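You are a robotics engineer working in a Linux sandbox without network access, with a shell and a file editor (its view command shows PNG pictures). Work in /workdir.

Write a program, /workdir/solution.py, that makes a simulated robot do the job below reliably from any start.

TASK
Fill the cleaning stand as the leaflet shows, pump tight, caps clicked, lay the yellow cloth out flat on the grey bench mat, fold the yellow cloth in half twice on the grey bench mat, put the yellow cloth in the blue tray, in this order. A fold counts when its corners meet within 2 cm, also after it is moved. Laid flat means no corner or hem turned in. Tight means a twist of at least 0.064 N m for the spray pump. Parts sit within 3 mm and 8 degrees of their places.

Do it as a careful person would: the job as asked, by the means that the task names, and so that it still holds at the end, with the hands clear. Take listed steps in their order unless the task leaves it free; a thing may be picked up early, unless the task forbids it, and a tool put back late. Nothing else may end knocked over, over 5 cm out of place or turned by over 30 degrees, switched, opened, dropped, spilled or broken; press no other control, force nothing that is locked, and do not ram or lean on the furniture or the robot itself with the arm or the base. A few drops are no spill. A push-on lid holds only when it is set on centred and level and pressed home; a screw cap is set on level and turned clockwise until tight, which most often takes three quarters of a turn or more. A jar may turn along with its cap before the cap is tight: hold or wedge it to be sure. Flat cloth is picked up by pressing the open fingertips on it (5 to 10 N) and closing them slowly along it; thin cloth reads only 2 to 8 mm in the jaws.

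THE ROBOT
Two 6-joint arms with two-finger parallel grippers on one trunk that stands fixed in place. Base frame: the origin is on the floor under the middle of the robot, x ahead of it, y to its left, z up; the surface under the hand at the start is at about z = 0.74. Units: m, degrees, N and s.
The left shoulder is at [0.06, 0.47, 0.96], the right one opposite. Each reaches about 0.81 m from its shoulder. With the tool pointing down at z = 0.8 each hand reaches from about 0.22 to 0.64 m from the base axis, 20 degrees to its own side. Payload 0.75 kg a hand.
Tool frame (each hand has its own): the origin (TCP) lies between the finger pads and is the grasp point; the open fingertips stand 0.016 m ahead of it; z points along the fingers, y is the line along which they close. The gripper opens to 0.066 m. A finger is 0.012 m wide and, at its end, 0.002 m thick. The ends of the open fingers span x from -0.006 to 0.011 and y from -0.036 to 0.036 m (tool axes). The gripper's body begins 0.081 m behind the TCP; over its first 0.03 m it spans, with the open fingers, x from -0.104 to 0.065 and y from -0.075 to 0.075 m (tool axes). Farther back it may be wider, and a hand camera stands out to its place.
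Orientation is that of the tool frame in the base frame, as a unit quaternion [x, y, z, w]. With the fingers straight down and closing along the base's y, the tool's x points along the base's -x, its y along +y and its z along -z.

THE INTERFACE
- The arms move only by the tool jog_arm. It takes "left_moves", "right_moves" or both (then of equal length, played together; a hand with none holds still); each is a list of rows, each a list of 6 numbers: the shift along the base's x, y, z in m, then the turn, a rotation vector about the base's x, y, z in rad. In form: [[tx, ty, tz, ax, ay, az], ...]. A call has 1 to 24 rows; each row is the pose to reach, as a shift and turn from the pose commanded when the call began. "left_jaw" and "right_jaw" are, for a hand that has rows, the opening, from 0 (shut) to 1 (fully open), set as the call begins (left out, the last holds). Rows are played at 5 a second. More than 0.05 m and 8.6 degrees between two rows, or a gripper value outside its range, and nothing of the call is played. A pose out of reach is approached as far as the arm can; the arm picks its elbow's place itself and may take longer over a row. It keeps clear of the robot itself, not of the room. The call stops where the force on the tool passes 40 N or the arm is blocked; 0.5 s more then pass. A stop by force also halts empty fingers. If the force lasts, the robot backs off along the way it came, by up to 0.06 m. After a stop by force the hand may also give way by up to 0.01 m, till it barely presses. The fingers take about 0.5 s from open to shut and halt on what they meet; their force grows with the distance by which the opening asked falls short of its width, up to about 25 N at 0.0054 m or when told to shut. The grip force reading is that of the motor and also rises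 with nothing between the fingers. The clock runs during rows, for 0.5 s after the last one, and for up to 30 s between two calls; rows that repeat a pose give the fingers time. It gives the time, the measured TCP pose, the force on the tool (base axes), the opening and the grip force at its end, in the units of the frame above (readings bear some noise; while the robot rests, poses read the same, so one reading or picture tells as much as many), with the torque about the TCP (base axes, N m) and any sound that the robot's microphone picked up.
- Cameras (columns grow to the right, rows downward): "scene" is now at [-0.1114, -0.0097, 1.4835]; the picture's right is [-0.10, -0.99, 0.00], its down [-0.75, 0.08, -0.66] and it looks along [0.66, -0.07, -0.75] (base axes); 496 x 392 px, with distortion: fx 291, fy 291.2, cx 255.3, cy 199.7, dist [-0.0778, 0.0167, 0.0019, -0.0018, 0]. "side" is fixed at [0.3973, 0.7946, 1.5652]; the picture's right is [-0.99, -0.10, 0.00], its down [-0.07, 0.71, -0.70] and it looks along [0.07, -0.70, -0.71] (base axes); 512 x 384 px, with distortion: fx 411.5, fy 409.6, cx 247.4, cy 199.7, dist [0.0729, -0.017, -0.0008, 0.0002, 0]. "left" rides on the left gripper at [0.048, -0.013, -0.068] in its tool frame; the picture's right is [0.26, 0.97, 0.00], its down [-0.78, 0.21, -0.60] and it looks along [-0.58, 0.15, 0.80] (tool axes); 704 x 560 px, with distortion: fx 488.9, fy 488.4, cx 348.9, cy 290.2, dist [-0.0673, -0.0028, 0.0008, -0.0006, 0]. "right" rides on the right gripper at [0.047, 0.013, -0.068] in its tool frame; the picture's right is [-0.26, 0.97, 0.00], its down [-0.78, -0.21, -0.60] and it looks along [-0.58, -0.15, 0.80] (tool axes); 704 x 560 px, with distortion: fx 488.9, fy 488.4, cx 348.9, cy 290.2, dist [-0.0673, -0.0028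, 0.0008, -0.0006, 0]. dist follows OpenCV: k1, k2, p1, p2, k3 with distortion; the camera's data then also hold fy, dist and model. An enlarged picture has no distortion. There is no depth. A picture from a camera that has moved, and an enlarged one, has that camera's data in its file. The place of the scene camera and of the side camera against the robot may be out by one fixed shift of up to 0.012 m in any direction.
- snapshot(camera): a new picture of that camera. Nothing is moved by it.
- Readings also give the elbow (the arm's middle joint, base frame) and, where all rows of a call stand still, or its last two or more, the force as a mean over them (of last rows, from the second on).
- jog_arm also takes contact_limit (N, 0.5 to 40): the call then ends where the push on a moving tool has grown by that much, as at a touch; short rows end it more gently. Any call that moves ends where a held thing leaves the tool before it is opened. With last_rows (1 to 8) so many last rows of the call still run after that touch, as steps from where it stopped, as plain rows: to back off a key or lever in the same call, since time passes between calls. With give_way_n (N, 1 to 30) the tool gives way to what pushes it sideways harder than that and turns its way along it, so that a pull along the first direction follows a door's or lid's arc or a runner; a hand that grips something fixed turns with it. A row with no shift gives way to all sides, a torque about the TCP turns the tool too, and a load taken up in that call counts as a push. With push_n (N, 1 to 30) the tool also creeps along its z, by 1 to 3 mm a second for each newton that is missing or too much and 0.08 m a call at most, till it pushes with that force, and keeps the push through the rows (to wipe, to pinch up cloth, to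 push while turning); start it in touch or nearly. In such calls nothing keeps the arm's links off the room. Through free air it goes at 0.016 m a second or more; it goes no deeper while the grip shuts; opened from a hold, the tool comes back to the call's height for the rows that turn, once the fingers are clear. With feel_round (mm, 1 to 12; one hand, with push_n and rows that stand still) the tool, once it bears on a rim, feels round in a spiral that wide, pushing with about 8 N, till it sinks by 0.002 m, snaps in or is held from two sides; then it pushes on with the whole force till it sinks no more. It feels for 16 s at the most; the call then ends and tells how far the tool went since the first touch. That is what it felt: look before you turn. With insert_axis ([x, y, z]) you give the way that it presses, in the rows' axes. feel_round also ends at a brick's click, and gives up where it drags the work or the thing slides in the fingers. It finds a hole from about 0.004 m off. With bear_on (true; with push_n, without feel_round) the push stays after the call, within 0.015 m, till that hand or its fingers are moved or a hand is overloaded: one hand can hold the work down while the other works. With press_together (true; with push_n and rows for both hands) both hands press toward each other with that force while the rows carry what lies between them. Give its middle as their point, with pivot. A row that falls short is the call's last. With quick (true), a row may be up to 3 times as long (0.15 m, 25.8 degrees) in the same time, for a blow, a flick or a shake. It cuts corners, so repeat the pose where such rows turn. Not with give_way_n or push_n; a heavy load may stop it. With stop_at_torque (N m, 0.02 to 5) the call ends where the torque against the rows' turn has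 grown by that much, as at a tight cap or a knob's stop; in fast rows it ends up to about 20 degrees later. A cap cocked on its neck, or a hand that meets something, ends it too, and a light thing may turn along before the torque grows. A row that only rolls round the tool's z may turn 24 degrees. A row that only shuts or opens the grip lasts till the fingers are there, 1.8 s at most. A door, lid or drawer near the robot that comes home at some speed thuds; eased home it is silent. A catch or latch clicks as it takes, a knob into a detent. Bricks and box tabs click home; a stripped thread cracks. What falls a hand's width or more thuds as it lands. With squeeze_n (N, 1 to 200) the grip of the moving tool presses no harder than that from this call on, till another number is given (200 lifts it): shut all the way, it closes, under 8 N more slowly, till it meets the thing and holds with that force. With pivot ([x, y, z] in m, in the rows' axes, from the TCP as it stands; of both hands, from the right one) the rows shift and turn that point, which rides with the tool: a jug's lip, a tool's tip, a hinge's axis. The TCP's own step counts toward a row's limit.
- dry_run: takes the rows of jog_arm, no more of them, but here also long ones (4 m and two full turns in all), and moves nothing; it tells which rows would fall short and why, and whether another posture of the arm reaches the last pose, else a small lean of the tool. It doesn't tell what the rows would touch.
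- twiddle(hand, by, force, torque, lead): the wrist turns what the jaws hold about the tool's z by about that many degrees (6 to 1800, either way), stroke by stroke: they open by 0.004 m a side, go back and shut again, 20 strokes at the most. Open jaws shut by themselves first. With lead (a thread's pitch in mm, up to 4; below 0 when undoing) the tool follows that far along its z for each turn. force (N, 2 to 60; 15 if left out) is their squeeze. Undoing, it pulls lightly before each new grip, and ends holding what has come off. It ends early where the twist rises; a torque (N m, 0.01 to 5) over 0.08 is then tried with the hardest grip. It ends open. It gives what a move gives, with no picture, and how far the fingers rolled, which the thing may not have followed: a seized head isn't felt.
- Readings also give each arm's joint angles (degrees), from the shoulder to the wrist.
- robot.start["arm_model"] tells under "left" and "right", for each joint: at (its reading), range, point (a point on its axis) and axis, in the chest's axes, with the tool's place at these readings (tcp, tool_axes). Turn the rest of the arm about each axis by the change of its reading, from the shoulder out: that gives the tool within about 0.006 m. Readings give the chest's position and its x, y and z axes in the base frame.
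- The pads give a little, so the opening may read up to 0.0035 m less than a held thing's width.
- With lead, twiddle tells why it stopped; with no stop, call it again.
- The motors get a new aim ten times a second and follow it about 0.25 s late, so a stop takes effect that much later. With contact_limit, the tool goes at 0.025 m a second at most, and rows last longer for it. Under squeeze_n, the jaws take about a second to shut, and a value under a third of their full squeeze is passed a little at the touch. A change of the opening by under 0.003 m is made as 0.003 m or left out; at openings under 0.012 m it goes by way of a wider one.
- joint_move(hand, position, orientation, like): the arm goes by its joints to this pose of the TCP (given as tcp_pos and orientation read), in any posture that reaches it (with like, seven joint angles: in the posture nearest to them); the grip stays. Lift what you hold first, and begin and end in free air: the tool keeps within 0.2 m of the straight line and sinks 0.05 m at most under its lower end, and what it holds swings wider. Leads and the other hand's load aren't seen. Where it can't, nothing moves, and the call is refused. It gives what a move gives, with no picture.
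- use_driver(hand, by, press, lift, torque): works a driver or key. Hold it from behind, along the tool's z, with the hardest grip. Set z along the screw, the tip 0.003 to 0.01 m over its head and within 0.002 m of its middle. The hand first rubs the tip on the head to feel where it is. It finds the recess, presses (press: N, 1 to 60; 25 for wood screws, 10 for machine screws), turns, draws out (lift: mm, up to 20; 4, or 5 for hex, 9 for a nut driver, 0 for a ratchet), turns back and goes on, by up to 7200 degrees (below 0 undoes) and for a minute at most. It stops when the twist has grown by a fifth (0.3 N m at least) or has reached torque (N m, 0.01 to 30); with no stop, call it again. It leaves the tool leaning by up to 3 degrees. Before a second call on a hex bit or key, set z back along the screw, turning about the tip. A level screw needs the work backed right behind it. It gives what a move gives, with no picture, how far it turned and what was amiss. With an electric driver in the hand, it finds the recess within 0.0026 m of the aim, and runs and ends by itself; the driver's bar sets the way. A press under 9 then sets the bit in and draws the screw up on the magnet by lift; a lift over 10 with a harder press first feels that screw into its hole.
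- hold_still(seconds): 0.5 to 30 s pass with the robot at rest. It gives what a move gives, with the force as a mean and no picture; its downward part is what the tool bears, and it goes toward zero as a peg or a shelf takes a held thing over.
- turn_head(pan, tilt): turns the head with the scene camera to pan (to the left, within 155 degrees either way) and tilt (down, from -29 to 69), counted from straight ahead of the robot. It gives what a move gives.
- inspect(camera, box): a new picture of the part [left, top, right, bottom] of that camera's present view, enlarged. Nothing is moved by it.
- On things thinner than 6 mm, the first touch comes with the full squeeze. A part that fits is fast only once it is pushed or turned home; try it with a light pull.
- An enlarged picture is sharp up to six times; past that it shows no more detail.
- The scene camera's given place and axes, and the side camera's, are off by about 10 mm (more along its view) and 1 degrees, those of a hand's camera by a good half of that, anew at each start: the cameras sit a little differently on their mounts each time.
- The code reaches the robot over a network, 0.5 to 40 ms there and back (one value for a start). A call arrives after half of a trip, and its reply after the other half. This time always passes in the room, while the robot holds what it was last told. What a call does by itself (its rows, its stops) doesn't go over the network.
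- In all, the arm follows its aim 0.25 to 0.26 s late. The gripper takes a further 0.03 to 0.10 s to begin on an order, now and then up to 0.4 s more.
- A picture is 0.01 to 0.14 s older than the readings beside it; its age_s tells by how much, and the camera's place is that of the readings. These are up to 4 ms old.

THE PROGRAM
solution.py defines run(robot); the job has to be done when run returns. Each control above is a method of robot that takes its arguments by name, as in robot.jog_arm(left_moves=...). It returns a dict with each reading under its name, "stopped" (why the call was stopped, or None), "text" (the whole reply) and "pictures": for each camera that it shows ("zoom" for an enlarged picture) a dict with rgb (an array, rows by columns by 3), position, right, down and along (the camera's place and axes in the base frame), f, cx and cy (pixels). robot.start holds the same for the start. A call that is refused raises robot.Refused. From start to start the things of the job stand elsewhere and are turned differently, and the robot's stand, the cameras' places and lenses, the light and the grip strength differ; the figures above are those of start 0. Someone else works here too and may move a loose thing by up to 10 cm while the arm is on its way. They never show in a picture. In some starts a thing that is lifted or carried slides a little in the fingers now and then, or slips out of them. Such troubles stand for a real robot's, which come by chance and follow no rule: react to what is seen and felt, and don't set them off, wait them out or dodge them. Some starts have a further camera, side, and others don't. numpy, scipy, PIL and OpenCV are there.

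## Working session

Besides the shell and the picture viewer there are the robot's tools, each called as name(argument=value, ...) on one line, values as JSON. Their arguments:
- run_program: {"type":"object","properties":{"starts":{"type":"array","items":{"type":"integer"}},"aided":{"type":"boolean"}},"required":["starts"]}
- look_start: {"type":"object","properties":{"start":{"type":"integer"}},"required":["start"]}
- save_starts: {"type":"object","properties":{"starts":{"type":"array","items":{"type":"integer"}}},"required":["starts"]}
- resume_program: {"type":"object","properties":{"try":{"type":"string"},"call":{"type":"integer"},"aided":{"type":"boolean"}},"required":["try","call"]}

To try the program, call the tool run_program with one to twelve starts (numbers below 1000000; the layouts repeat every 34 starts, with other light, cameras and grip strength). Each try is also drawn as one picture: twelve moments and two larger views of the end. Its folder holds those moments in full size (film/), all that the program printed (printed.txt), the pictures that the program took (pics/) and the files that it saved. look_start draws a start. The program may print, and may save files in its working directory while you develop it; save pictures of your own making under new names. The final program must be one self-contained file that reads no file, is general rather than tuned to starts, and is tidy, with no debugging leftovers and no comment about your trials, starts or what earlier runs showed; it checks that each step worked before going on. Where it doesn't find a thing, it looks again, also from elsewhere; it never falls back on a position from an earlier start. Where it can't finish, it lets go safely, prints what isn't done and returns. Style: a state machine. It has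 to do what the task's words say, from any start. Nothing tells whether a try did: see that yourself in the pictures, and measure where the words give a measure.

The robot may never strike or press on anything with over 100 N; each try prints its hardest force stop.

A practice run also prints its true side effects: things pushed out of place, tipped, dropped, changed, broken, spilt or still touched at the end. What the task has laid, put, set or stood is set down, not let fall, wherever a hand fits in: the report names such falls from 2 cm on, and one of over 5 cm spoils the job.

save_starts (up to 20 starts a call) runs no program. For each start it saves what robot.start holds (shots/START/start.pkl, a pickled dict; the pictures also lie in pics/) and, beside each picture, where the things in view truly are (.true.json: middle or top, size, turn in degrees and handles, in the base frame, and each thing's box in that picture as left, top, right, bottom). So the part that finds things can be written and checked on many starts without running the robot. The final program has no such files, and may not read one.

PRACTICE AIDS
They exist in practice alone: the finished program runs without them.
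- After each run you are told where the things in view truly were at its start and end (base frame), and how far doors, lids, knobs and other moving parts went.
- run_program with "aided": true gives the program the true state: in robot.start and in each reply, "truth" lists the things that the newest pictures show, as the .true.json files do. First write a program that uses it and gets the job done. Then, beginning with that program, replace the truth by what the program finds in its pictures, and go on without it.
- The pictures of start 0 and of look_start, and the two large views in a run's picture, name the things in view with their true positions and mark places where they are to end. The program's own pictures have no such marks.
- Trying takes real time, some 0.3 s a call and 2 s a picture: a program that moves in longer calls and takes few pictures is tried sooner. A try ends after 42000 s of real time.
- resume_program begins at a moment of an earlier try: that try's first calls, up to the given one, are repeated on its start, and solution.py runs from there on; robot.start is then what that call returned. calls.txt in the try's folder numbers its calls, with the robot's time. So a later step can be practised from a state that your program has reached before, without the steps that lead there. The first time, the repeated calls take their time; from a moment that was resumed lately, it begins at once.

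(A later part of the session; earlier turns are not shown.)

```bash
cd /workdir/dev; for s in 50 66 161 110 175 139 96; do echo == $s; grep "STATE mount\|above\|steered\|caught\|   in \[\|Trouble" ../runs/020_start$s/notes.txt | sed 's/^\[\([0-9]*\) [0-9]*s\] */\1 /' | awk '/STATE mount/{printf "\n%s: ",$0; n=0; next} /above/{n++} n<=3{gsub(/ +/," "); sub(/^[0-9]+ /,""); sub(/steered/,"s"); sub(/caught/,"C"); sub(/above/,"|A"); printf "%s ",$0}' | cut -c1-520 | head -7; done
```

```text
== 50

30 STATE mount spray bottle: |A [-0.36 1. -2.41] s [ 3.26 -0.72 1.98] s [ 0.5 0.21 -0.98] C [ 0.28 -0.6 6.15] |A [-1.52 0.48 -4.27] s [-1.46 0.61 -0.69] s [ 0.23 -0.06 -0.55] C [ 1.43 -0.51 6.14] |A [-0.09 2.22 -1.64] s [0.59 0.35 3.97] C [ 4.43 -1.68 15.33] 
102 STATE mount spray bottle: |A [ 1.91 -0.22 0.19] s [ 1.48 -0.14 0.84] s [ 0.3 0.73 -0.08] C [-0.66 0.41 0.48] in [ 0.71 -0.53 3.8 ] 0.0 
120 STATE mount spray pump: |A [-0.34 -0.41 -1.89] s [-0.39 -0.53 0.07] C [ 0.71 -0.17 0.04] in [0.05 0.81 1.7 ] 0.0 Trouble in tighten: the pump has slipped in the fingers. Trouble in tighten: the pump has slipped in the fingers. Trouble in tighten: the pump has slipped in the fingers. Trouble in tighten: the pump has slipped in the fingers. Trouble in tighten: the pump has slipped in the fingers. 
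== 66

30 STATE mount spray bottle: |A [-0.81 2.24 -3.84] s [ 0.8 -0.21 1.51] s [ 0.94 -1.1 3.74] s [-0. -0.89 2.19] s [ 1.09 -0.54 7.94] C [ 3.44 -1.5 12.59] |A [ 0.11 0.03 -2.55] s [ 0.6 -0.22 0.36] C [ 3.11 -1.01 8.28] |A [-1.06 2.46 -0.68] s [ 1.21 0.34 -1.95] s [-0.78 0.61 -8.22] s [-1.78 0.78 -5.96] s [-1.2 0.1 -5.76] C [-0.18 -0.17 -1.24] in [ 1.12 -0.06 11.17] -0.1999999999999988 
104 STATE mount spray bottle: |A [-2.08 2.09 -5.6 ] s [-1.08 1.15 -1.99] s [ 0.8 -0.73 0.88] s [-0. -0.33 -1.27] C [-0.61 0.28 0.92] in [ 1.51 -0.64 4.36] 0.0 
122 STATE mount spray pump: |A [ 0.83 0.07 -1.65] s [ 0.41 -1.17 0.82] s [-1.07 -1.23 -0.46] s [-0.41 -1.05 -1.35] s [-0.55 -1.12 -1.94] C [-1.07 0.87 1.78] |A [ 0.41 0.59 -1.68] s [2.69 0.64 1.7 ] s [0.26 0.19 0.7 ] C [-1.74 -0.63 -0.03] in [ 0.46 -0.55 5.17] 0.0 Trouble in tighten: the pump has slipped in the fingers. Trouble in tighten: the pump has slipped in the fingers. 
319 STATE mount blue cap: |A [ 0.22 2.11 -2.82] s [-0. 1.03 -2.39] s [ 0.2 -0.78 -1.27] s [-0.35 -0.55 -1.68] C [-2.54 -0.83 -4.51] in [ 1.52 -0.06 4.96] 0.0 
344 STATE mount dust brush: |A [-1.25 0.44 -8.19] s [-1.46 0.03 -6.14] s [-1.34 -0.12 -6.86] s [-0.89 -0.28 0.66] s [-0.41 0.05 -1.92] C [ 1.92 -0.75 8.85] |A [-1.24 1.2 -2.65] s [ 0.25 0.05 -0.22] C [ 0.51 -1.06 1.32] in [ 0.14 -1.1 8.67] 0.0999999999999994 |A [-0.28 -0.83 -1.79] s [-0.22 0.79 0.13] s [1.06 0.61 3.44] s [ 1.21 -0.32 7.63] s [ 1.02 -0.59 4.93] C [ 1.73 -0.49 7.72] 
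== 161

30 STATE mount spray bottle: |A [ 0.21 0.73 -2.61] s [-1.06 0.19 -0.29] s [-0.54 0.45 -0.74] C [-0.82 0.18 -1.36] in [ 0.91 -0.73 3.34] 0.0 
60 STATE mount spray pump: |A [-0.44 -0.35 -1.85] s [-0.37 0.85 -0.84] s [0.86 0.91 2. ] s [ -2.01 -0.07 -12.77] s [-1.64 -0.18 -6.17] C [0.38 1.44 3.61] |A [-0.97 2.13 6.65] s [-0.65 -0.47 -2.08] s [-0.48 -0.56 2.02] C [ 2.11 1.89 21.99] |A [ 0.4 -0.67 -2.55] s [ 0.13 -1.02 -2.29] s [ 0.02 0.18 -0.76] C [0.18 0.34 2.34] 
135 STATE mount spray pump: |A [ 0.12 -0.78 -3.42] s [-0.02 -0.52 0.34] C [1.48 2.07 7.11] |A [-0.2 -0.27 -2.67] s [2.14 0.36 0.62] s [0.68 0.07 0.79] C [-0.49 0.11 3.42] |A [0.47 0.83 2.76] s [0.1 0.2 6.82] C [-0.05 1.23 17.52] 
225 STATE mount spray pump: |A [-0.62 0.63 -2.69] s [-0.58 1.56 0.66] s [-1.23 1.79 -0.8 ] s [-1.48 -0.29 -8.47] s [-0.64 -2.11 -5.81] C [ 3.04 0.67 12.21] |A [ 1.22 -1.56 -6.15] s [ 0.14 0.34 -0.63] C [-0.15 0.73 4.68] |A [0.49 1.19 1.03] s [-0.55 1.71 1.24] s [-0.92 0.55 0.19] s [ 0.05 -0.56 -1.26] C [ 0.64 -0.19 0.69] in [-0.54 0.15 0.55] 0.0 Trouble in tighten: the pump has slipped in the fingers. Trouble in tighten: the pump has slipped in the fingers. 
== 110

31 STATE mount spray bottle: |A [-0.58 1.29 -2.05] s [1.11 0.33 0.02] s [ 0.93 -0.59 0.34] s [-0.05 -0.07 -1.42] C [ 0.26 -0.48 1.13] in [-0. -0. 3.37] 0.0 
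49 STATE mount spray pump: |A [-1.13 -0.04 -1.86] s [-0.78 -0.95 0. ] s [0.85 0.14 0.45] s [1.49 0.12 0.88] s [ 0.54 0.75 -1.07] C [-1.22 -0.35 1.6 ] in [ 0.34 -0.11 5.53] 0.0 
176 STATE mount blue cap: |A [-0.14 0.66 -2.3 ] s [ 1.09 0.02 -0.46] s [-0.83 1.26 -2.95] s [-1.3 0.58 -2.73] s [-1.08 -0.15 -2.82] C [ 1.74 -1.65 8.07] |A [-1.08 0.39 -2.34] s [-0.16 -0.14 -0.67] C [-0.06 0.37 1.09] in [ 1.23 -1.03 3.69] 0.0 
212 STATE mount dust brush: |A [ 0.84 1.14 -2.09] s [-0.25 0.79 -0.29] s [ 0.32 -0.05 -1.34] C [-0.29 0.1 1.92] |A [ 0.29 0.51 -2.28] s [0.28 0.59 0.13] C [ 3.65 -2.54 7.23] |A [ 0.31 -1.55 5.36] s [ 0.84 -0.56 3.94] s [0.05 0.33 3.94] C [0.01 0.11 7.04] 
282 STATE mount dust brush: |A [ 0.86 -1.39 0.27] s [ 1.67 -1.89 1.6 ] s [ 0.54 -0.22 -0.38] C [-0.87 0.77 -0.28] in [ 1.43 -0.4 3.08] 0.0 
299 STATE mount swab tube: |A [-1.15 0.47 -3.73] s [-1.08 1.63 -1.79] s [-0.28 1.24 -1.46] s [ 0.41 0.6 -0.22] C [ 0.21 -0.08 4.13] |A [-1.62 -0.62 -3.19] s [-1.45 0.4 -2.12] s [ 0.05 0.09 -2.18] C [0.63 0.04 5.91] |A [ 0.02 1.14 -2.58] s [-0.62 2.04 -2.24] s [0.07 0.83 0.15] s [ 0.64 -1.57 -0.36] s [-0.18 -0.82 -0.37] C [0. 0.15 1.71] 
== 175

30 STATE mount spray bottle: |A [-0.13 0.41 -1.35] s [ 3.33 -0.77 2.54] s [0.42 0.43 0.24] C [-0.67 -0.31 -1.55] in [ 1.2 -0.5 3.67] -0.09999999999999593 
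47 STATE mount spray pump: |A [ 0.22 1.33 -3.13] s [-0.49 1.44 -1.07] s [-0.47 -0.98 -0.42] s [-0.52 -1.01 -0.01] s [-2. -1.01 -1.07] C [-1.82 1.64 -0.6 ] in [ 2.6 -0.75 5.38] 0.0 Trouble in tighten: the pump has slipped in the fingers. 
187 STATE mount blue cap: |A [ 0.54 -0.68 0.05] s [ 0.22 1.18 -3.56] s [-0.05 1.31 -0.83] s [-0.3 0.86 -0.07] s [ 0.44 0.47 -0.98] C [ 0.68 -0.52 4.32] |A [0.12 0.16 3.16] s [1.45 0.09 6.4 ] s [ 2.13 -0.2 7.97] s [ 0.45 -0.4 2.38] C [-0.64 -0.3 1.77] |A [-0.42 1.09 -4.32] s [-1.32 1. -2.21] s [-1.33 0.6 -0.8 ] s [ 1.94 -2.4 0.01] s [ 1.23 -1.52 -0.99] C [-1.74 0.02 5.31] 
237 STATE mount dust brush: |A [-0.99 -0.51 -3.21] s [-1.27 -0.35 -2.38] s [-0.81 0.94 0.47] s [-1.03 1.15 -0.73] s [ 0.72 -0.82 -0.01] C [ 3.35 -2.28 7.19] |A [-0.22 -2.16 2.84] s [-0.87 -0.47 0.61] s [-0.37 0.32 3.38] C [ 2.35 0.88 10.92] |A [-0.29 2.15 -4.26] s [-0.59 0.88 -1.52] s [-0.04 0.34 0.98] C [ 2.63 -1.06 7.33] 
309 STATE mount dust brush: |A [-0.01 0.94 -4.19] s [-1.16 0.46 -2.83] s [-1.08 -0.92 -1.75] s [-0.62 -0.48 -1.6 ] C [ 1.82 -1.53 7.76] |A [-1.17 2.2 -3.45] s [-1.88 1.76 -3.25] s [-0.4 0.32 0.07] C [ 1.77 -1.22 8.11] |A [-1.08 -1.22 -1.48] s [-0.16 -0.66 3.08] C [ 4.46 -0.32 16.85] 
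416 STATE mount dust brush: |A [-0.63 0.49 -2.81] s [ 0.8 -0.67 0.09] s [ 1.45 -0.68 1.87] s [ 1.24 -0.18 0.52] s [ 0.38 -0.04 -0.43] C [-0.05 0.12 2.37] |A [-0.99 1.01 -3.18] s [-0.4 0.52 -1.77] C [-0.53 0.59 -0.48] in [ 0.98 -0.47 3.93] 0.0 
== 139

30 STATE mount spray bottle: |A [-0.6 1.92 -3.08] s [ 1.5 -0.07 -0.58] s [ 2.93 -0.66 2.16] s [ 1.09 -0.65 -0.2 ] s [-0.5 -0.02 -1.87] C [-0.73 -0.3 2.45] |A [ 1.12 1.8 -1.06] s [ 2.53 0.84 -0.54] s [-0.78 -1.11 -0.6 ] s [-0.83 -1.1 0.29] s [-1.2 -0.97 -0. ] C [ 0.65 -0.15 5.43] |A [-1.58 1.07 -1.63] s [-2.61 1.57 -4.37] s [ 0.06 -0.44 -1.73] C [ 1.81 -1.21 6.2 ] 
86 STATE mount spray pump: |A [-0.62 0.82 -2.08] s [-0.41 0.82 3.22] s [0.29 0.17 6.16] C [ 2.55 -2.18 13.52] |A [0.79 0.1 0.64] s [ 1.95 -2.02 0.45] s [-1.02 -0.04 -3.11] s [-1.12 -0.29 0.89] s [-0.94 -0.39 0.5 ] C [ 1.43 -0.79 3.04] |A [ 1.23 -1.16 -0.81] s [ 0.91 -0.77 -1.62] s [ 0.21 -0.09 -1.81] C [-0.52 -0.08 3.04] 
233 STATE mount blue cap: |A [ 0.19 -0.68 -1.64] s [-1.9 0.4 -5.68] s [-1.93 0.79 -3.22] s [ 0.31 -0.26 1.94] C [ 3.41 -1.13 6.9 ] |A [ 1.76 -1.14 1.42] s [ 1.14 -0.41 0.29] s [ 0.6 -0.18 -0.58] C [-0.02 0.05 2.05] |A [0.86 0.2 0.91] s [0.17 0.37 3.45] C [ 1.26 -0.5 11.14] 
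300 STATE mount blue cap: |A [ 0.74 2.36 -2.61] s [-1.03 -1.37 -4.15] s [-1.45 -1.63 -1.43] s [-1.48 -1.58 -0.55] s [0.08 1.64 0.8 ] C [ 2.44 -1.06 5.79] |A [ 0.88 -2.66 -3.54] s [ 2.87 -1.49 0.81] s [-2.26 1.1 -8.25] s [-2.82 1.79 -5.89] s [-0.41 1.73 -3.76] C [ 2.05 -1.12 5.84] |A [-0.9 0.99 -1.84] s [-1.07 1.16 -2.87] s [ 1.47 -0.69 -1.11] s [-0.23 -0.66 -2.33] C [-0.4 -0.82 4.54] 
376 STATE mount blue cap: |A [ 1.28 1.03 -2.66] s [-1.11 1.02 -6.11] s [-1.57 0.12 -1.92] s [-0.28 -1.03 -2.61] s [-0.56 -0.9 -2.84] C [ 0.02 -0.38 5.43] |A [-0.02 -0.26 -1.52] s [-1.57 0.55 -3.1 ] s [-1.06 0.19 -0.84] s [-1.24 0.35 -1.74] s [-0.7 0.48 -1.56] C [ 3.61 -1.32 5.92] |A [-0.59 0.1 -1.8 ] s [-0.08 -0.24 -0.59] C [-0.3 -0.1 1.01] in [ 1.71 -0.71 4.6 ] 0.0 
420 STATE mount dust brush: |A [ 0.52 1.54 -0.62] s [ 0.8 1.05 -0.23] s [ 1.18 -1.25 1.95] s [-0.54 -1.08 -1.57] s [-1.74 -0.62 -2.32] C [ 1.91 -1.59 3.88] |A [-0.15 0.17 -1.5 ] s [ 0.21 -0.05 0.23] C [ 1.88 -0.78 10.1 ] |A [2.05 1.17 0.67] s [-0.13 0.7 -3.53] C [ 3.36 -2.11 7.82] 
== 96

30 STATE mount spray bottle: |A [-1.69 -0.95 -3.56] s [ 3.16 -1.84 1.25] s [ 2.18 -0.11 1.77] s [0.44 0.57 1.34] C [-0.7 -0.03 0.09] in [0.08 0.21 3.89] 0.0 
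62 STATE mount spray pump: |A [-1.08 1.69 -6.19] s [-0.06 -0.22 -2.7 ] C [ 0.5 -1.38 5.89] |A [-0.28 -0.81 -2.7 ] s [-0.96 -0.59 0.03] s [ 0.18 1.14 -1.47] s [ 0.06 0.95 -2.12] s [-0.13 1.05 -2.33] C [1.39 0.54 5.2 ] |A [-0.63 0.95 -2.03] s [-1.94 0.83 -3.44] s [-0.19 -0.59 -2.29] C [ 2.2 -1.18 6.13] 
213 STATE mount blue cap: |A [-0.34 -0.7 -2.38] s [-1.24 -0.93 -1.28] s [-0.07 -0.64 -0.56] C [1.55 0.7 2.73] |A [-0.21 0.26 -1.71] s [-0.09 0.18 -0.65] C [ 0.77 -0.21 0.85] in [ 1.45 -0.64 4.33] 0.0 
244 STATE mount dust brush: |A [-0.17 1.41 -1.65] s [-0.23 1.41 0.07] s [-0.41 -0.56 -1.5 ] C [ 1.57 -2.52 4.29] |A [-0.25 1.06 -0.62] s [1.46 1.2 2.97] s [1.51 0.15 4.39] s [ 0.67 -0.92 4.61] s [-0.01 -0.33 4.34] C [ 0.31 -0.77 7.06] |A [-0.31 -1.75 1.42] s [ 0.25 -0.95 3.43] s [1.32 0.96 5.43] s [1.2 0.22 6.24] s [-0.06 0.68 2.93] C [ 1.31 -0.38 8.04] 
318 STATE mount dust brush: |A [-1.39 3.59 -5.76] s [ 0.32 -0.09 -0.69] C [ 3.49 -2.62 8.44] |A [ 0.21 -0.67 -2.11] s [-0.17 -0.32 -0.04] C [-0.28 0.39 -0.23] in [-0.58 0.53 3.63] 0.0 
340 STATE mount swab tube: |A [1.68 0.65 0.12] s [ 0.72 -0.01 -1.67] C [ 0.08 -1.56 2.4 ] |A [ 0.97 -1.42 2.33] s [-0.72 0.72 -1.03] s [-0.63 0.6 2.17] s [-0.24 0.88 3.2 ] s [1.78 0.68 4.04] C [ 6.11 -2.72 13.65] |A [0.16 0.36 1.16] s [-0. 0.44 -0.19] C [ 3.25 -2.33 13.87] 
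```

```bash
cd /workdir; cat parts/p40_arm.py; diff parts_017/p75_stand.py parts/p75_stand.py | sed -n 1,140p | grep -n "^<" | cut -c1-170
```

```text
# ---------------------------------------------------------------- moving the arms

ROW_SHIFT, ROW_TURN, MOST_ROWS = 0.048, 8.3 * DEG, 24
COMPLIANCE = np.array([0.25, 0.14, 0.13, 0.8, 0.8, 5.0]) * DEG  # of each joint, per N m


def straight(hand, start, end, step):
    """Poses on the straight way, turning the way round that the wrist can go."""
    move = start.offset_to(end)
    if length(move[3:]) > 1.5:
        halfway = forward(hand, (inverse(hand, start) + inverse(hand, end)) / 2).R
        move[3:] = min(move[3:], move[3:] - 2 * np.pi * unit(move[3:]),
                       key=lambda way: length(rotvec_of(turn(way / 2) @ start.R @ halfway.T)))
    return [Pose(start.p + move[:3] * s, turn(move[3:] * s) @ start.R) for s in eased(move, step)]


def by_joints(hand, start, end, step):
    """Poses on the way on which all joints turn evenly."""
    first, last = inverse(hand, start), inverse(hand, end)
    move = np.r_[start.offset_to(end)[:3], (last - first)[3:] * 1.2]
    return [forward(hand, first + (last - first) * s) for s in eased(move, step)]


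def eased(move, step):
    """The shares of a move that its rows reach; a fast move ends on a short row."""
    rows = max(length(move[:3]) / step, length(move[3:]) / (7.5 * DEG))
    count = max(1, int(np.ceil(rows)))
    shares = np.arange(1, count + 1) / count
    return np.r_[shares[:-1], 1 - 0.2 / count, 1] if rows > 0.5 and step > 0.015 else shares


def fits_rows(hand, aims):
    """Whether each step between these joint aims is short enough for a row."""
    poses = [forward(hand, aim) for aim in aims]
    steps = np.array([start.offset_to(end) for start, end in zip(poses, poses[1:])])
    return length(steps[:, :3]).max() < ROW_SHIFT and length(steps[:, 3:]).max() < ROW_TURN


class Arm:
    """One arm: where it truly is, and how far its soft, rubbing joints have to be led."""

    def __init__(self, hand, calibration, reply):
        self.hand = hand
        self.calibration = calibration
        self.read(reply)
        self.aim = self.q.copy()
        self.lean = np.zeros(6)
        self.anchored = False

    def read(self, reply):
        self.q = read_joints(self.hand, reply)
        self.width = reply[self.hand + "_grip_width"]
        self.force = np.array(reply[self.hand + "_contact_force"])
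        self.torque = np.array(reply[self.hand + "_wrist_torque"])

    @property
    def pose(self):
        return forward(self.hand, self.q + self.calibration.offsets(self.hand))

    def give(self, q):
        """How far each joint sags under its aim, and the half width of its friction band."""
        _, wrist, tool, axes = chain(self.hand, q)
        lever = (length((wrist - SHOULDER[self.hand])[:2]) + length((tool.p - SHOULDER[self.hand])[:2])) / 2
        hanging = -np.cross(axes[3:5], tool.p - wrist)[:, 2]
        sag = np.array([0, 3.0 * lever - 0.15, 0.4, 1.7 * hanging[0], 1.7 * hanging[1] - 0.05, 0])
        band = np.array([0.2, 0.45 + 1.6 * lever, 0.5, 0.35, 0.3, 0.3])
        return sag * DEG, band * DEG

    def aims_along(self, poses):
        """Joint aims that lead the true tool through the poses."""
        aims, place = [], self.q.copy()
        for pose in poses:
            q = inverse(self.hand, pose) - self.calibration.offsets(self.hand)
            sag, band = self.give(q)
            moves = np.abs(q - place) > 0.25 * DEG
            self.lean = np.where(moves, np.sign(q - place), self.lean * [0.5, 1, 0.8, 0.5, 0.5, 0.5])
            place = np.where(moves, q, place)
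            aims.append(q - sag + self.lean * band)
        return aims

    def pushing(self, force):
        """The change of the joints' aims that makes a blocked tool push with that force."""
        return COMPLIANCE * (force @ jacobian(self.hand, self.q)[:3])


class Cell:
    """The robot with both arms and its cameras."""

    def __init__(self, robot):
        self.robot = robot
        self.calibration = Calibration()
        self.arms = {hand: Arm(hand, self.calibration, robot.start) for hand in HANDS}
        self.lens = dict(robot.start["pictures"])
        self.heard = ""

    def call(self, control, **arguments):
        try:
            reply = getattr(self.robot, control)(**arguments)
        except self.robot.Refused as refusal:
            raise Trouble(f"{control} was refused: {refusal}") from refusal
        for arm in self.arms.values():
            if arm.hand + "_tcp_pos" in reply:
                arm.read(reply)
        self.heard += reply["text"]
        return reply

    def anchor(self, hand, pose):
        """Go there by the joints, through free air; afterwards the commanded pose is known."""
        arm = self.arms[hand]
        aim = arm.aims_along([pose])[-1]
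        commanded = forward(hand, aim)
        self.call("joint_move", hand=hand, position=commanded.p.tolist(), like=readings_of(hand, aim).tolist(),
                  orientation=Rotation.from_matrix(commanded.R).as_quat().tolist())
        arm.aim, arm.anchored = aim, True

    def play(self, aims, jaws=None, **options):
        """Send joint aims, a list for each hand, as rows; returns why the robot stopped, if it did."""
        rows = {hand: [self.arms[hand].aim] for hand in aims}
        for k in range(max(len(own) for own in aims.values())):
            for parts in itertools.count(1):
                legs = {hand: np.linspace(rows[hand][-1], own[min(k, len(own) - 1)], parts + 1) for hand, own in aims.items()}
                if all(fits_rows(hand, leg) for hand, leg in legs.items()):
                    break
            for hand, leg in legs.items():
                rows[hand] += list(leg[1:])
        pending = {hand: own[1:] for hand, own in rows.items()}
        stopped = None
        while any(pending.values()) and not stopped:
            arguments = dict(options)
            for hand in aims:
                arm, batch = self.arms[hand], pending[hand][:MOST_ROWS]
                start = forward(hand, arm.aim)
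                arguments[hand + "_moves"] = [start.offset_to(forward(hand, aim)).tolist() for aim in batch]
                if jaws and hand in jaws:
                    arguments[hand + "_jaw"] = float(np.clip(jaws[hand] / JAW_SPAN, 0, 1))
                arm.aim, pending[hand] = batch[-1], pending[hand][MOST_ROWS:]
            reply = self.call("jog_arm", **arguments)
            stopped = reply["stopped"] or ("a pose was out of reach" if "out of reach" in reply["text"] else None)
        if stopped:
            for hand in aims:
                self.lose_anchor(hand)
        return stopped

    def lose_anchor(self, hand):
        """The robot has changed the arm's aim by itself, to about the one that keeps the arm where it is."""
        arm = self.arms[hand]
        arm.aim, arm.anchored = arm.q - arm.give(arm.q)[0], False

    def follow(self, paths, jaws=None, **options):
        """Lead the hands through lists of true poses."""
        stopped = self.play({hand: self.arms[hand].aims_along(path) for hand, path in paths.items()}, jaws, **options)
        if stopped:
            raise Trouble("the move was stopped: " + stopped)

    def move(self, hand, pose, step=0.04, jaw=None, **options):
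        self.move_both({hand: pose}, step, None if jaw is None else {hand: jaw}, **options)

    def move_both(self, poses, step=0.04, jaws=None, **options):
        self.follow({hand: straight(hand, self.arms[hand].pose, pose, step) for hand, pose in poses.items()}, jaws, **options)

    def grip(self, jaws, rows=1, **options):
        """Stand still while the fingers go to these openings."""
        self.play({hand: [self.arms[hand].aim] * rows for hand in jaws}, jaws, **options)

    def view(self, camera, around=None, margin=0.0):
        """A new picture, or the part of it around some points, enlarged, with a margin in metres."""
        if around is None:
            picture = self.lens[camera] = self.call("snapshot", camera=camera)["pictures"][camera]
        else:
            whole, points = self.placed(camera, self.lens[camera]), np.reshape(around, (-1, 3))
            pixels = whole.project(points)
            half = np.ptp(pixels, axis=0) / 2 + margin / whole.pixel_size(points.mean(0))
            half = whole.size * np.clip((half / whole.size).max(), 1 / 12, 0.5)
            middle = np.clip((pixels.min(0) + pixels.max(0)) / 2, half, whole.size - half)
            box = np.rint(np.r_[middle - half, middle + half]).astype(int).tolist()
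            picture = self.call("inspect", camera=camera, box=box)["pictures"]["zoom"]
        view = self.placed(camera, picture)
        view.postures = {hand: (arm.q, arm.width) for hand, arm in self.arms.items()}
        self.hide_arms(view)
        return view

    def placed(self, camera, picture):
        basis = given_pose(picture) if camera == "scene" else self.arms[camera].q
        return View(picture, camera, basis, self.calibration.camera_pose(camera, basis))

    def hide_arms(self, view):
        pieces = []
        for hand, (q, width) in view.postures.items():
            pieces += arm_pieces(hand, q + self.calibration.offsets(hand), width)[:6 if hand == view.camera else None]
        hide_pieces(view, pieces)


def looking_at(hand, place, yaw, target):
    """The tool pose at this place whose camera has the target between and above the fingers."""
    pose = Pose(place, tool_down(yaw))
    for _ in range(3):
        camera = pose * CAMERA_MOUNT[hand]
        pose.R = turn_between(camera.R @ unit([0, -0.08, 1]), unit(target - camera.p)) @ pose.R
    return pose


2:<         self.hand, self.load, self.origin = "left", None, None
17:<         opening = self.arm.width
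28:<         grip = self.load
29:<         if self.arm.width < grip.width * 0.4:
30:<             self.load = None
31:<             raise Trouble(f"the {grip.name} has slipped out of the fingers")
41:<         views[1].pose = views[1].pose.shifted(near.pose.p - far.pose.p)
48:<         return seat_of(name, near)
52:<         """Lower the load into its seat; where it lands on the rim, lift it, look and try again."""
53:<         entry = entry_of(self.load.name)
54:<         caught = max(entry - 0.0065, 0.003)
55:<         self.cell.heard = ""
64:<             seat = self.sight_seat()
65:<             goal = self.tool_for(Pose(seat.p + nudge, np.eye(3)))
70:<             self.glide((goal.shifted(UP * (entry + 0.006)), 0.008), (goal.shifted(UP * caught), 0.004))
71:<             note("  caught", goal.shifted(UP * caught).offset_to(self.arm.pose)[:3] * 1e3)
72:<             if self.arm.pose.p[2] < goal.p[2] + caught + 0.0015:
73:<                 self.glide((goal.shifted(-UP * 0.0015), 0.005))
74:<                 note("  in", goal.offset_to(self.arm.pose)[:3] * 1e3)
75:<                 if self.arm.pose.p[2] < goal.p[2] + 0.006:
93:<             self.glide((goal.shifted(UP * (entry + 0.014)), 0.008))
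```

```bash
cd /workdir/dev; python3 t_stat.py 014 015 016 017 2>&1 | cut -c1-420 | head -24; cat t_ins3.py
```

```text
34 runs
spray bottle 31 / 34 err [-0.5  0.2 -2.2] [0.5 0.4 0.6] [('15:44', 2, ''), ('15:59', 2, ''), ('16:61', 2, '')]
spray pump 32 / 33 err [-0.3  0.4 -2.1] [0.7 0.6 1.2] [('15:65', 1, 'not sit right.')]
dust brush 28 / 34 err [-0.3  0.1 -2.3] [0.7 0.5 0.9] [('14:105', 2, ''), ('14:127', 2, ''), ('15:44', 2, ''), ('15:65', 2, ''), ('16:74', 2, ''), ('17:78', 2, '')]
swab tube 29 / 34 err [-0.2  0.2 -2. ] [0.4 0.6 1.1] [('14:105', 6, 'nto its place.'), ('14:108', 3, ''), ('15:37', 2, ''), ('15:59', 3, ''), ('17:62', 2, '')]
dust blower 23 / 34 err [-0.3  0.3 -2.7] [1.  1.  1.7] [('14:114', 1, 'not sit right.'), ('14:124', 6, 'nto its place.'), ('14:127', 1, 'not sit right.'), ('15:37', 3, ''), ('15:44', 4, ''), ('15:59', 2, ''), ('16:55', 2, ''), ('16:57', 2, ''), ('16:61', 2, ''), ('17:62', 2, ' another grip.'), ('17:76', 1, ' in its place.')]
blue cap 30 / 30 err [-0.2  0.2 -2.1] [0.7 0.8 1.2] []
green cap 30 / 33 err [-0.  -0.  -0.9] [0.5 0.7 1.2] [('14:126', 2, ''), ('15:65', 3, ''), ('17:141', 2, '')]
26 tighten: the pump has slipped in the fingers.
13 fetch: the spray pump is not where it was.
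6 fetch: no grip on the swab tube is within reach.
6 fetch: no grip on the spray pump is within reach.
6 fetch: no grip on the dust blower is within reach.
6 fetch: the fingers did not close on the spray pump.
4 mount: the dust blower does not sit right.
2 tighten: the fingers did not get round the spray pump.
2 fetch: the move was stopped: stopped in row 3 (left hand): the held thing left the tool; the commanded pose is now the measured one.
2 mount: the dust blower needs another grip.
1 tighten: the spray pump is not where it was.
1 mount: the swab tube does not go into its place.
1 fetch: the spray pump needs another grip.
1 tighten: the spray pump does not sit right.
1 mount: the dust blower does not go into its place.
1 mount: the spray pump does not sit right.
import sys,re,glob,collections
from dv import *
S=collections.defaultdict(list); AT=[]
for d in sorted(sum((glob.glob(f'/workdir/runs/{r}_start*') for r in sys.argv[1:]),[])):
    L=open(d+'/notes.txt').read().replace('\n ',' ').split('\n'); R=Run(d.split('/')[-1]); name=None
    for l in L:
        m=re.match(r'\[(\d+) (\d+)s\] *(.*)',l)
        if not m: continue
        n,x=int(m.group(1)),m.group(3)
        if x.startswith('STATE mount'): name=x[12:]; n0=n
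        elif x.startswith('at ['): AT.append(np.array(re.findall(r'[-\d.]+',x),float))
        elif x.startswith('in ['):
            a=R.L[n][1]['args']; h='left' if 'left_moves' in a else 'right'; T=R.T[n][name]; fin=R.T[-1][name]
            sl=(R.tool(n,h).local(np.array(T['centre']))-R.tool(n0,h).local(np.array(R.T[n0][name]['centre'])))*1e3
            S[name].append((round((R.w[n][h]-R.w[n0][h])*1e3,1),round(length(sl)),T['tilt'],round((T['centre'][2]-fin['centre'][2])*1e3),float(re.findall(r'[-\d.]+',x)[2])))
print('at',np.mean(AT,0),np.std(AT,0))
for n,v in S.items():
    v=np.array(v); print(n,len(v),'dw',np.percentile(v[:,0],[0,10,50,100]),'slide',np.percentile(v[:,1],[50,90,100]),'tilt',np.percentile(v[:,2],[50,90,100]),'high',np.percentile(v[:,3],[50,90,100]),'z',np.percentile(v[:,4],[0,50,90,100]))
print(sorted(S['dust blower']))
```

```bash
cd /workdir; sed -n '/def insert/,/def press_home/p' parts_017/p75_stand.py; cat parts/p55_things.py | sed -n 1,151p
```

```text
    def insert(self):
        """Lower the load into its seat; where it lands on the rim, lift it, look and try again."""
        entry = entry_of(self.load.name)
        caught = max(entry - 0.0065, 0.003)
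        self.cell.heard = ""
        for nudge in NUDGES:
            seat = self.sight_seat()
            goal = self.tool_for(Pose(seat.p + nudge, np.eye(3)))
            self.check_room(self.load.name, goal, -0.005)
            self.glide((goal.shifted(UP * (entry + 0.006)), 0.008), (goal.shifted(UP * caught), 0.004))
            note("  caught", goal.shifted(UP * caught).offset_to(self.arm.pose)[:3] * 1e3)
            if self.arm.pose.p[2] < goal.p[2] + caught + 0.0015:
                self.glide((goal.shifted(-UP * 0.0015), 0.005))
                note("  in", goal.offset_to(self.arm.pose)[:3] * 1e3)
                if self.arm.pose.p[2] < goal.p[2] + 0.006:
                    return seat
            self.glide((goal.shifted(UP * (entry + 0.014)), 0.008))
            self.check_hold()
        raise Trouble(f"the {self.load.name} does not go into its place")

    def press_home(self, name):
# ---------------------------------------------------------------- the things of the job

class Rest:
    """A way in which a thing may rest on the table, with the spots of colour that it then shows.

    A spot is (x, y, z, radius, colour) in mm, before the thing is turned to one of its yaws; the
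    radius brings the spot round to the side that faces the camera. Blanks are spots just beside
    the thing, which lack its first colour.
    """

    def __init__(self, pose, spots, blanks, yaws=(0,)):
        self.pose, self.spots, self.yaws = pose, spots, np.array(yaws) * DEG
        self.blanks = [(x, y, *spots[0][2:]) for x, y in blanks]


def around(reach):
    return [(reach, 0), (-reach, 0), (0, reach), (0, -reach)]


def standing(shape, bands, foot=0):
    spots = [(0, 0, foot + z, radius, colour) for radius, z, colour in bands]
    return Rest(Pose(UP * foot * MM, np.eye(3)), spots, around(shape.radius / MM + 12))


def in_block(shape, bands):
    return standing(shape, bands, HOLE_FLOOR / MM)


def upside_down(shape, bands):
    return Rest(Pose(UP * shape.height, rot_y(np.pi)), standing(shape, bands).spots, around(shape.radius / MM + 12))


def lying(shape, bands, pitch=0):
    R = rot_y((90 + pitch) * DEG)
    lowest = (shape.profile[:, 1] * R[2, 2] - shape.profile[:, 0] * np.cos(pitch * DEG)).min()
    pose = Pose([-bands[0][1] * MM, 0, -lowest], R)
    spots = [(*(pose.world(UP * z * MM) / MM), 0, colour) for _, z, colour in bands]
    return Rest(pose, spots, around(shape.radius / MM + 12)[2:], range(0, 360, 10))


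def head_down(shape, bands):
    return lying(shape, bands, 4)


class Part:
    """A loose part: its shape, its bands of colour as (radius, height, colour), and its rests, the likeliest first.

    Each grip is (height on the part, distance ahead of the TCP) in mm; only the first serves for mounting it.
    Under its squeeze, a soft part keeps only a share of its width.
    """

    def __init__(self, shape, bands, rests, grips, squeeze, share=1.0):
        self.shape, self.bands, self.squeeze = shape, bands, squeeze
        self.held_shape = Squeezed(shape, share)
        self.rests = [rest(shape, bands) for rest in rests]
        self.grips = np.array(grips) * MM
        self.skin = shape.skin()


class Grip:
    """A hold on a part, with the fingers leaning off its axis; held is the part's pose in the tool's axes."""

    def __init__(self, name, lean, height, ahead, aside=0.003):
        self.name, self.part, self.height = name, PARTS[name], height
        self.width = 2 * self.part.shape.radius_at(height)
        R = rot_y(np.pi + lean)
        self.held = Pose([aside, 0, ahead] - R[:, 2] * height, R)

    def opening(self, gap):
        return min(self.width + gap, JAW_SPAN)


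HOLE_FLOOR = 4 * MM
PARTS = {
    "dust blower": Part(
        Turned([(14.3, 0), (14.8, 1), (14.8, 21.4), (20, 32.4), (22.8, 43.6), (21.8, 55.4), (15.6, 67.4),
                (6.4, 76.5), (5.4, 78.4), (4.7, 86.1), (2.4, 92.2), (1.6, 118)], [(5.4, 78.4)]),
        [(22, 48, "orange"), (14.8, 12, "orange"), (12, 70, "orange"), (4, 86, "dark")],
        (standing, lying), grips=[(46, 7)], squeeze=10, share=0.905),
    "dust brush": Part(
        Turned([(6.7, 0), (6.7, 84.4), (8.3, 99.4), (8, 106.2), (4.2, 110)], [(6.7, 70), (6.7, 84.4)]),
        [(6.7, 40, "red"), (6.7, 60, "red"), (8, 98, "dark")],
        (in_block, lying), grips=[(60, 6)], squeeze=18),
    "green cap": Part(
        Turned([(12.6, 0), (12.6, 15), (11.8, 16)], [(11.8, 16)], 1.5),
        [(0, 15, "green"), (12.6, 7, "green")],
        (standing, lying, upside_down), grips=[(9.5, 11)], squeeze=20),
    "blue cap": Part(
        Turned([(11, 0), (11, 19.1), (9.5, 21.5)], [(9.5, 21.5)], 1.5),
        [(0, 20, "blue"), (11, 9, "blue")],
        (standing, lying, upside_down), grips=[(12.5, 10)], squeeze=20),
    "spray bottle": Part(
        Turned([(15.8, 0), (16.8, 1), (16.8, 61.2), (16.6, 63.6), (14.4, 68.4), (8.5, 71.8), (8.5, 81.6)],
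               [(16.8, 25.4), (16.8, 59.2), (6.2, 81.6)]),
        [(16.8, 34, "navy"), (16.8, 52, "navy"), (13, 69, "white")],
        (standing, lying), grips=[(48, 5)], squeeze=15),
    "spray pump": Part(
        Turned([(1.3, 0), (1.3, 45), (3.6, 48.5), (3.6, 58.5), (11.2, 58.5), (11.2, 70.5), (9, 72), (9, 76),
                (6.6, 76.5), (6.6, 88.5)], spacing=1.5),
        [(11.2, 66, "black"), (11.2, 61, "black"), (6.6, 83, "white")],
        (head_down,), grips=[(64.5, 10), (84, 12.5)], squeeze=20),
    "swab tube": Part(
        Turned([(11.7, 0), (12.2, 0.7), (12.2, 66.8), (10.8, 67.8), (10.8, 75)], [(12.2, 29.2), (12.2, 59)]),
        [(0, 75, "white"), (12.2, 14, "dim")],
        (standing, lying), grips=[(52, 6)], squeeze=15),
}

# Where each part goes, in the leaflet's order: on what, how high on it, and the height of the rim that it passes.
MOUNTS = {"spray bottle": ("stand", 4, 26.5), "spray pump": ("spray bottle", 20, 81.6),
          "blue cap": ("spray pump", 71, 88.5), "dust brush": ("stand", 4, 26.5), "swab tube": ("stand", 4, 26.5),
          "green cap": ("swab tube", 66.5, 75), "dust blower": ("stand", 4, 26.5)}
HOLES = {"spray bottle": (-62.3, 4.4, 17.5), "dust brush": (-14, 4.4, 7.2),
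         "swab tube": (22, 4.4, 12.4), "dust blower": (68.2, 4.4, 15.3)}
UNTURNED = Pose(np.zeros(3), np.eye(3))
FIXTURES = {
    "stand": (Slab((200, 67, 26.5), 5, list(HOLES.values())),
              Rest(UNTURNED, [(x, y, 26, 0, "dark") for x in range(-90, 91, 36) for y in (-20, 0, 25)],
                   [(x, y) for x in (-80, 0, 80) for y in (-70, 45)] + [(x, y) for x in (-114, 114) for y in (-15, 15)],
                   range(-126, -53, 3))),
    "block": (Slab((110, 48, 24), 4),
              Rest(UNTURNED, [(x, y, 22, 0, "wood") for x in (-46, 0, 46) for y in (-16, 16)],
                   [(x, y) for x in (-40, 40) for y in (-50, 50)] + [(-70, 0), (70, 0)], range(-180, 0, 5))),
    "tray": (Tray((210, 210, 22), 14, spacing=6),
             Rest(UNTURNED, [(x, y, 14, 0, "blue") for x in (-88, 0, 88) for y in (-88, 0, 88)],
                  around(124), range(-45, 45, 5))),
}
POST = Turned([(11, 0), (11, 64)])
LEAFLET, LEAFLET_LEAN = Slab((282, 420, 4), 0, spacing=12), 20 * DEG


def seat_of(name, base):
    """The pose of a part that is mounted on its base."""
    return base.pose * Pose(np.r_[HOLES.get(name, (0, 0))[:2], MOUNTS[name][1]] * MM, np.eye(3))


def entry_of(name):
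    """How far a part goes in, from the rim to its seat."""
    return (MOUNTS[name][2] - MOUNTS[name][1]) * MM


def sits_right(name, thing, seat):
    """Whether the part is in its seat; the pump sits loosely, and may lean, till it is screwed on."""
    off = thing.point(entry_of(name)) - seat.world(UP * entry_of(name))
    slack, lean = (2, 25 * DEG) if name == "spray pump" else (1, 7 * DEG)
    return max(length(off[:2]) / 0.004, off[2] / 0.005) < slack and angle_between(thing.pose.R[:, 2], UP) < lean


def wobble(shift, rise, tilt):
    return twists(np.diag([shift, shift, rise]), np.eye(3)[:2] * tilt)
```

```bash
cd /workdir/dev; cat t_ins2.py; python3 t_ins2.py 014 015 016 017 2>&1 | cut -c1-220 | tail -70
```

```text
import sys,re,glob
from dv import *
name=sys.argv[1]
for d in sorted(sum((glob.glob(f'/workdir/runs/{r}_start*') for r in sys.argv[2:]),[])):
    L=open(d+'/notes.txt').read().replace('\n ',' ').split('\n'); on=False; rec={}
    for l in L:
        m=re.match(r'\[(\d+) (\d+)s\] *(.*)',l)
        if not m: continue
        n,x=int(m.group(1)),m.group(3)
        if x=='STATE mount '+name and not rec: on=True
        elif on and x.startswith('ranged'): rec['r']=x[7:]
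        elif on and x.startswith('caught'): rec['n']=n; rec['e']=np.array(re.findall(r'[-\d.]+',x),float); on=False
    if 'n' not in rec: continue
    R=Run(d.split('/')[-1]); n=rec['n']; a=R.L[n][1]['args']; h='left' if 'left_moves' in a else 'right'
    t0,t1=R.tool(n-3,h),R.tool(n,h); c0=np.array(R.T[n-3][name]['centre']); c1=np.array(R.T[n][name]['centre']); fin=R.T[-1][name]
    goal=t1.p-rec['e']*1e-3
    pred=c0+(goal-t0.p); hole=np.array(fin['centre'])
    if fin['tilt']>5: hole=hole*np.nan
    print(d.split('/')[-1][1:].replace('_start',':').ljust(7),h[0],'move',((goal-t0.p)[:2]*1e3).round(1),'aimerr',((pred-hole)[:2]*1e3).round(1),'tilt',R.T[n-3][name]['tilt'],R.T[n][name]['tilt'],'err',rec['e'],'slide %.1f'%(((c1-t1.p)-(c0-t0.p))[2]*1e3),'toolx',t0.R[:2,0].round(1),rec.get('r',''))
```

```bash
cd /workdir/dev; python3 t_ins2.py "dust blower" 014 015 016 017 2>&1 | cut -c1-170 | tail -36
```

```text
14:105  l move [ 0.4 -0.9] aimerr [-1.6  0.1] tilt 1 2 err [2.26 0.22 1.74] slide 0.6 toolx [-0.8  0.6] 
14:107  l move [ 0.3 -5.2] aimerr [ 0.3 -0.2] tilt 1 1 err [-0.03  1.45 -2.56] slide 0.2 toolx [0.1 1. ] 
14:108  l move [-1.5 -1.6] aimerr [-1.5 -0.6] tilt 0 1 err [ 0.42  0.14 -1.7 ] slide 0.1 toolx [-0.3 -0.9] 
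14:114  l move [0.1 0.3] aimerr [-0.9 -0.7] tilt 1 7 err [1.69 3.21 2.74] slide 0.1 toolx [-0.3 -1. ] 
14:116  l move [-0.3 -1.8] aimerr [0.7 0.2] tilt 1 5 err [ 0.56  1.87 -4.34] slide 2.0 toolx [ 0.1 -1. ] 
14:124  r move [-1.2  0.6] aimerr [-3.2 -2.4] tilt 1 4 err [2.89 0.62 6.01] slide 0.3 toolx [-0.6 -0.6] 
14:126  l move [ 1.  -0.8] aimerr [-2.  -1.8] tilt 1 2 err [ 0.05  0.82 -2.88] slide 0.1 toolx [-0.8 -0.5] 
14:127  r move [-2.7 -1.5] aimerr [-2.7 -0.5] tilt 1 2 err [3.21 2.17 4.87] slide -0.3 toolx [-0.6 -0.7] 
15:34   l move [4.9 0.9] aimerr [1.9 0.9] tilt 2 1 err [-1.95  0.62 -4.56] slide -0.1 toolx [-0.8 -0.5] [0.87 0.87] [-0.2  -0.27  0.32]
15:37   l move [-0.6  2.7] aimerr [-0.6 -0.3] tilt 1 8 err [3.23 2.45 1.74] slide 3.0 toolx [ 0.1 -1. ] [0.66 0.88] [0.31 0.15 1.58]
15:39   l move [ 1.1 -3.4] aimerr [ 1.1 -0.4] tilt 1 6 err [1.53 2.76 1.28] slide 2.0 toolx [0.1 1. ] [0.88 0.9 ] [-0.02  0.11  0.39]
15:44   r move [0.7 6.6] aimerr [ 0.7 -0.4] tilt 5 6 err [ 1.08 -0.12  3.31] slide 0.5 toolx [-0.6 -0.6] [0.76 0.79] [ 0.31  0.28 -0.32]
15:48   l move [-0.6 -1.2] aimerr [ 1.4 -0.2] tilt 1 0 err [-0.52 -0.1  -2.38] slide 0.4 toolx [ 0.1 -1. ] [0.89 0.9 ] [0.02 0.09 0.11]
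15:56   r move [-0.9  2.2] aimerr [0.1 0.2] tilt 1 1 err [ 0.07 -1.22 -0.93] slide 0.0 toolx [-0.5 -0.6] [0.8 0.8] [-0.5  -0.48  1.05]
15:59   r move [-0.2  1.3] aimerr [ 1.8 -0.7] tilt 4 6 err [3.47 1.44 2.08] slide 1.8 toolx [-0.6 -0.7] [0.84 0.86] [ 0.4   0.25 -0.17]
15:65   l move [0.2 1.5] aimerr [ 0.2 -0.5] tilt 2 0 err [-1.4  -0.73 -2.1 ] slide -0.0 toolx [ 0.1 -1. ] [0.7  0.86] [-0.2   0.01 -1.51]
16:35   l move [1.8 0.9] aimerr [ 0.8 -0.1] tilt 0 0 err [-0.96 -0.38 -2.89] slide 0.3 toolx [-0.3 -1. ] [0.78 0.88] [-0.03 -0.68  0.01]
16:40   l move [-1.  -0.1] aimerr [-0.  -1.1] tilt 1 3 err [-0.37  0.41 -3.02] slide 0.6 toolx [-0.1  1. ] [0.85 0.84] [ 0.02 -0.1  -0.4 ]
16:46   l move [ 0.8 -4.8] aimerr [ 0.8 -0.8] tilt 1 1 err [-0.36  0.81 -2.45] slide 0.6 toolx [-0.1  1. ] [0.87 0.9 ] [ 0.24 -0.34 -0.27]
16:55   l move [ 1.5 -1.4] aimerr [ 0.5 -0.4] tilt 1 5 err [-0.01 -2.73  2.56] slide 0.3 toolx [-0.1  1. ] [0.88 0.87] [-0.    0.03  0.18]
16:57   l move [ 1.3 -2.7] aimerr [ 0.3 -0.7] tilt 1 6 err [ 0.58 -2.22  3.67] slide 0.4 toolx [-0.1  1. ] [0.9  0.91] [-0.16  0.25  0.25]
16:61   l move [ 2. -0.] aimerr [1. 1.] tilt 1 5 err [ 0.8  -3.39  4.01] slide 0.6 toolx [-0.3 -1. ] [0.76 0.89] [ 0.05 -0.18  1.19]
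16:67   l move [1.4 1.9] aimerr [ 1.4 -1.1] tilt 0 0 err [-0.9   0.19 -2.5 ] slide -0.9 toolx [-0.3 -0.9] [0.72 0.89] [-0.02 -0.88  0.05]
16:73   l move [1.6 1.3] aimerr [ 1.6 -0.7] tilt 2 1 err [-1.34 -0.67 -1.85] slide -0.3 toolx [0.1 1. ] [0.84 0.87] [-0.2   0.52  0.66]
16:74   l move [-0.5 -1.8] aimerr [-0.5 -0.8] tilt 1 0 err [-0.17  0.19 -3.04] slide 0.1 toolx [-0.1  1. ] [0.88 0.88] [-0.11  0.06 -0.65]
17:102  l move [3.6 2.7] aimerr [2.6 0.7] tilt 2 1 err [-1.69  0.53 -5.14] slide 0.4 toolx [-0.8 -0.6] [0.77 0.82] [0.2  0.52 0.69]
17:141  l move [ 1.1 -2.5] aimerr [ 1.1 -0.5] tilt 1 1 err [-1.26  1.15 -4.57] slide -0.7 toolx [0.1 1. ] [0.89 0.88] [-0.03  0.02 -0.06]
17:192  r move [-0.   2.5] aimerr [-0.  -0.5] tilt 1 1 err [ 0.14 -0.99 -4.49] slide 0.2 toolx [-0.6 -0.6] [0.76 0.79] [-0.77 -0.68  1.35]
17:62   l move [ 3.  -4.3] aimerr [ 2.  -1.3] tilt 1 9 err [ 0.52 -3.49  1.95] slide 2.4 toolx [-0.1  1. ] [0.55 0.83] [-0.37  0.8   1.04]
17:76   l move [-1.8 -4.3] aimerr [nan nan] tilt 1 9 err [-1.08 -4.1   0.42] slide 1.7 toolx [-0.1  1. ] [0.75 0.85] [-0.04  0.2   1.07]
17:78   r move [0.6 4. ] aimerr [0.6 1. ] tilt 1 1 err [-0.11 -1.49 -5.03] slide 1.0 toolx [-0.6 -0.6] [0.78 0.79] [0.27 0.14 0.16]
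17:80   l move [ 0.4 -4.5] aimerr [-0.6 -1.5] tilt 1 1 err [ 0.31  0.67 -2.14] slide -0.3 toolx [-0.1  1. ] [0.89 0.9 ] [ 0.19 -0.24  0.19]
17:83   l move [0.8 1. ] aimerr [-0.2  1. ] tilt 1 2 err [-1.47  0.59 -2.69] slide -0.4 toolx [ 0.1 -1. ] [0.76 0.9 ] [0.2  0.26 1.08]
17:93   r move [-0.6 -1. ] aimerr [-0.6 -0. ] tilt 1 0 err [ 0.31 -0.27 -3.74] slide 0.6 toolx [-0.6 -0.7] [0.77 0.79] [-0.3  -0.28  0.73]
```

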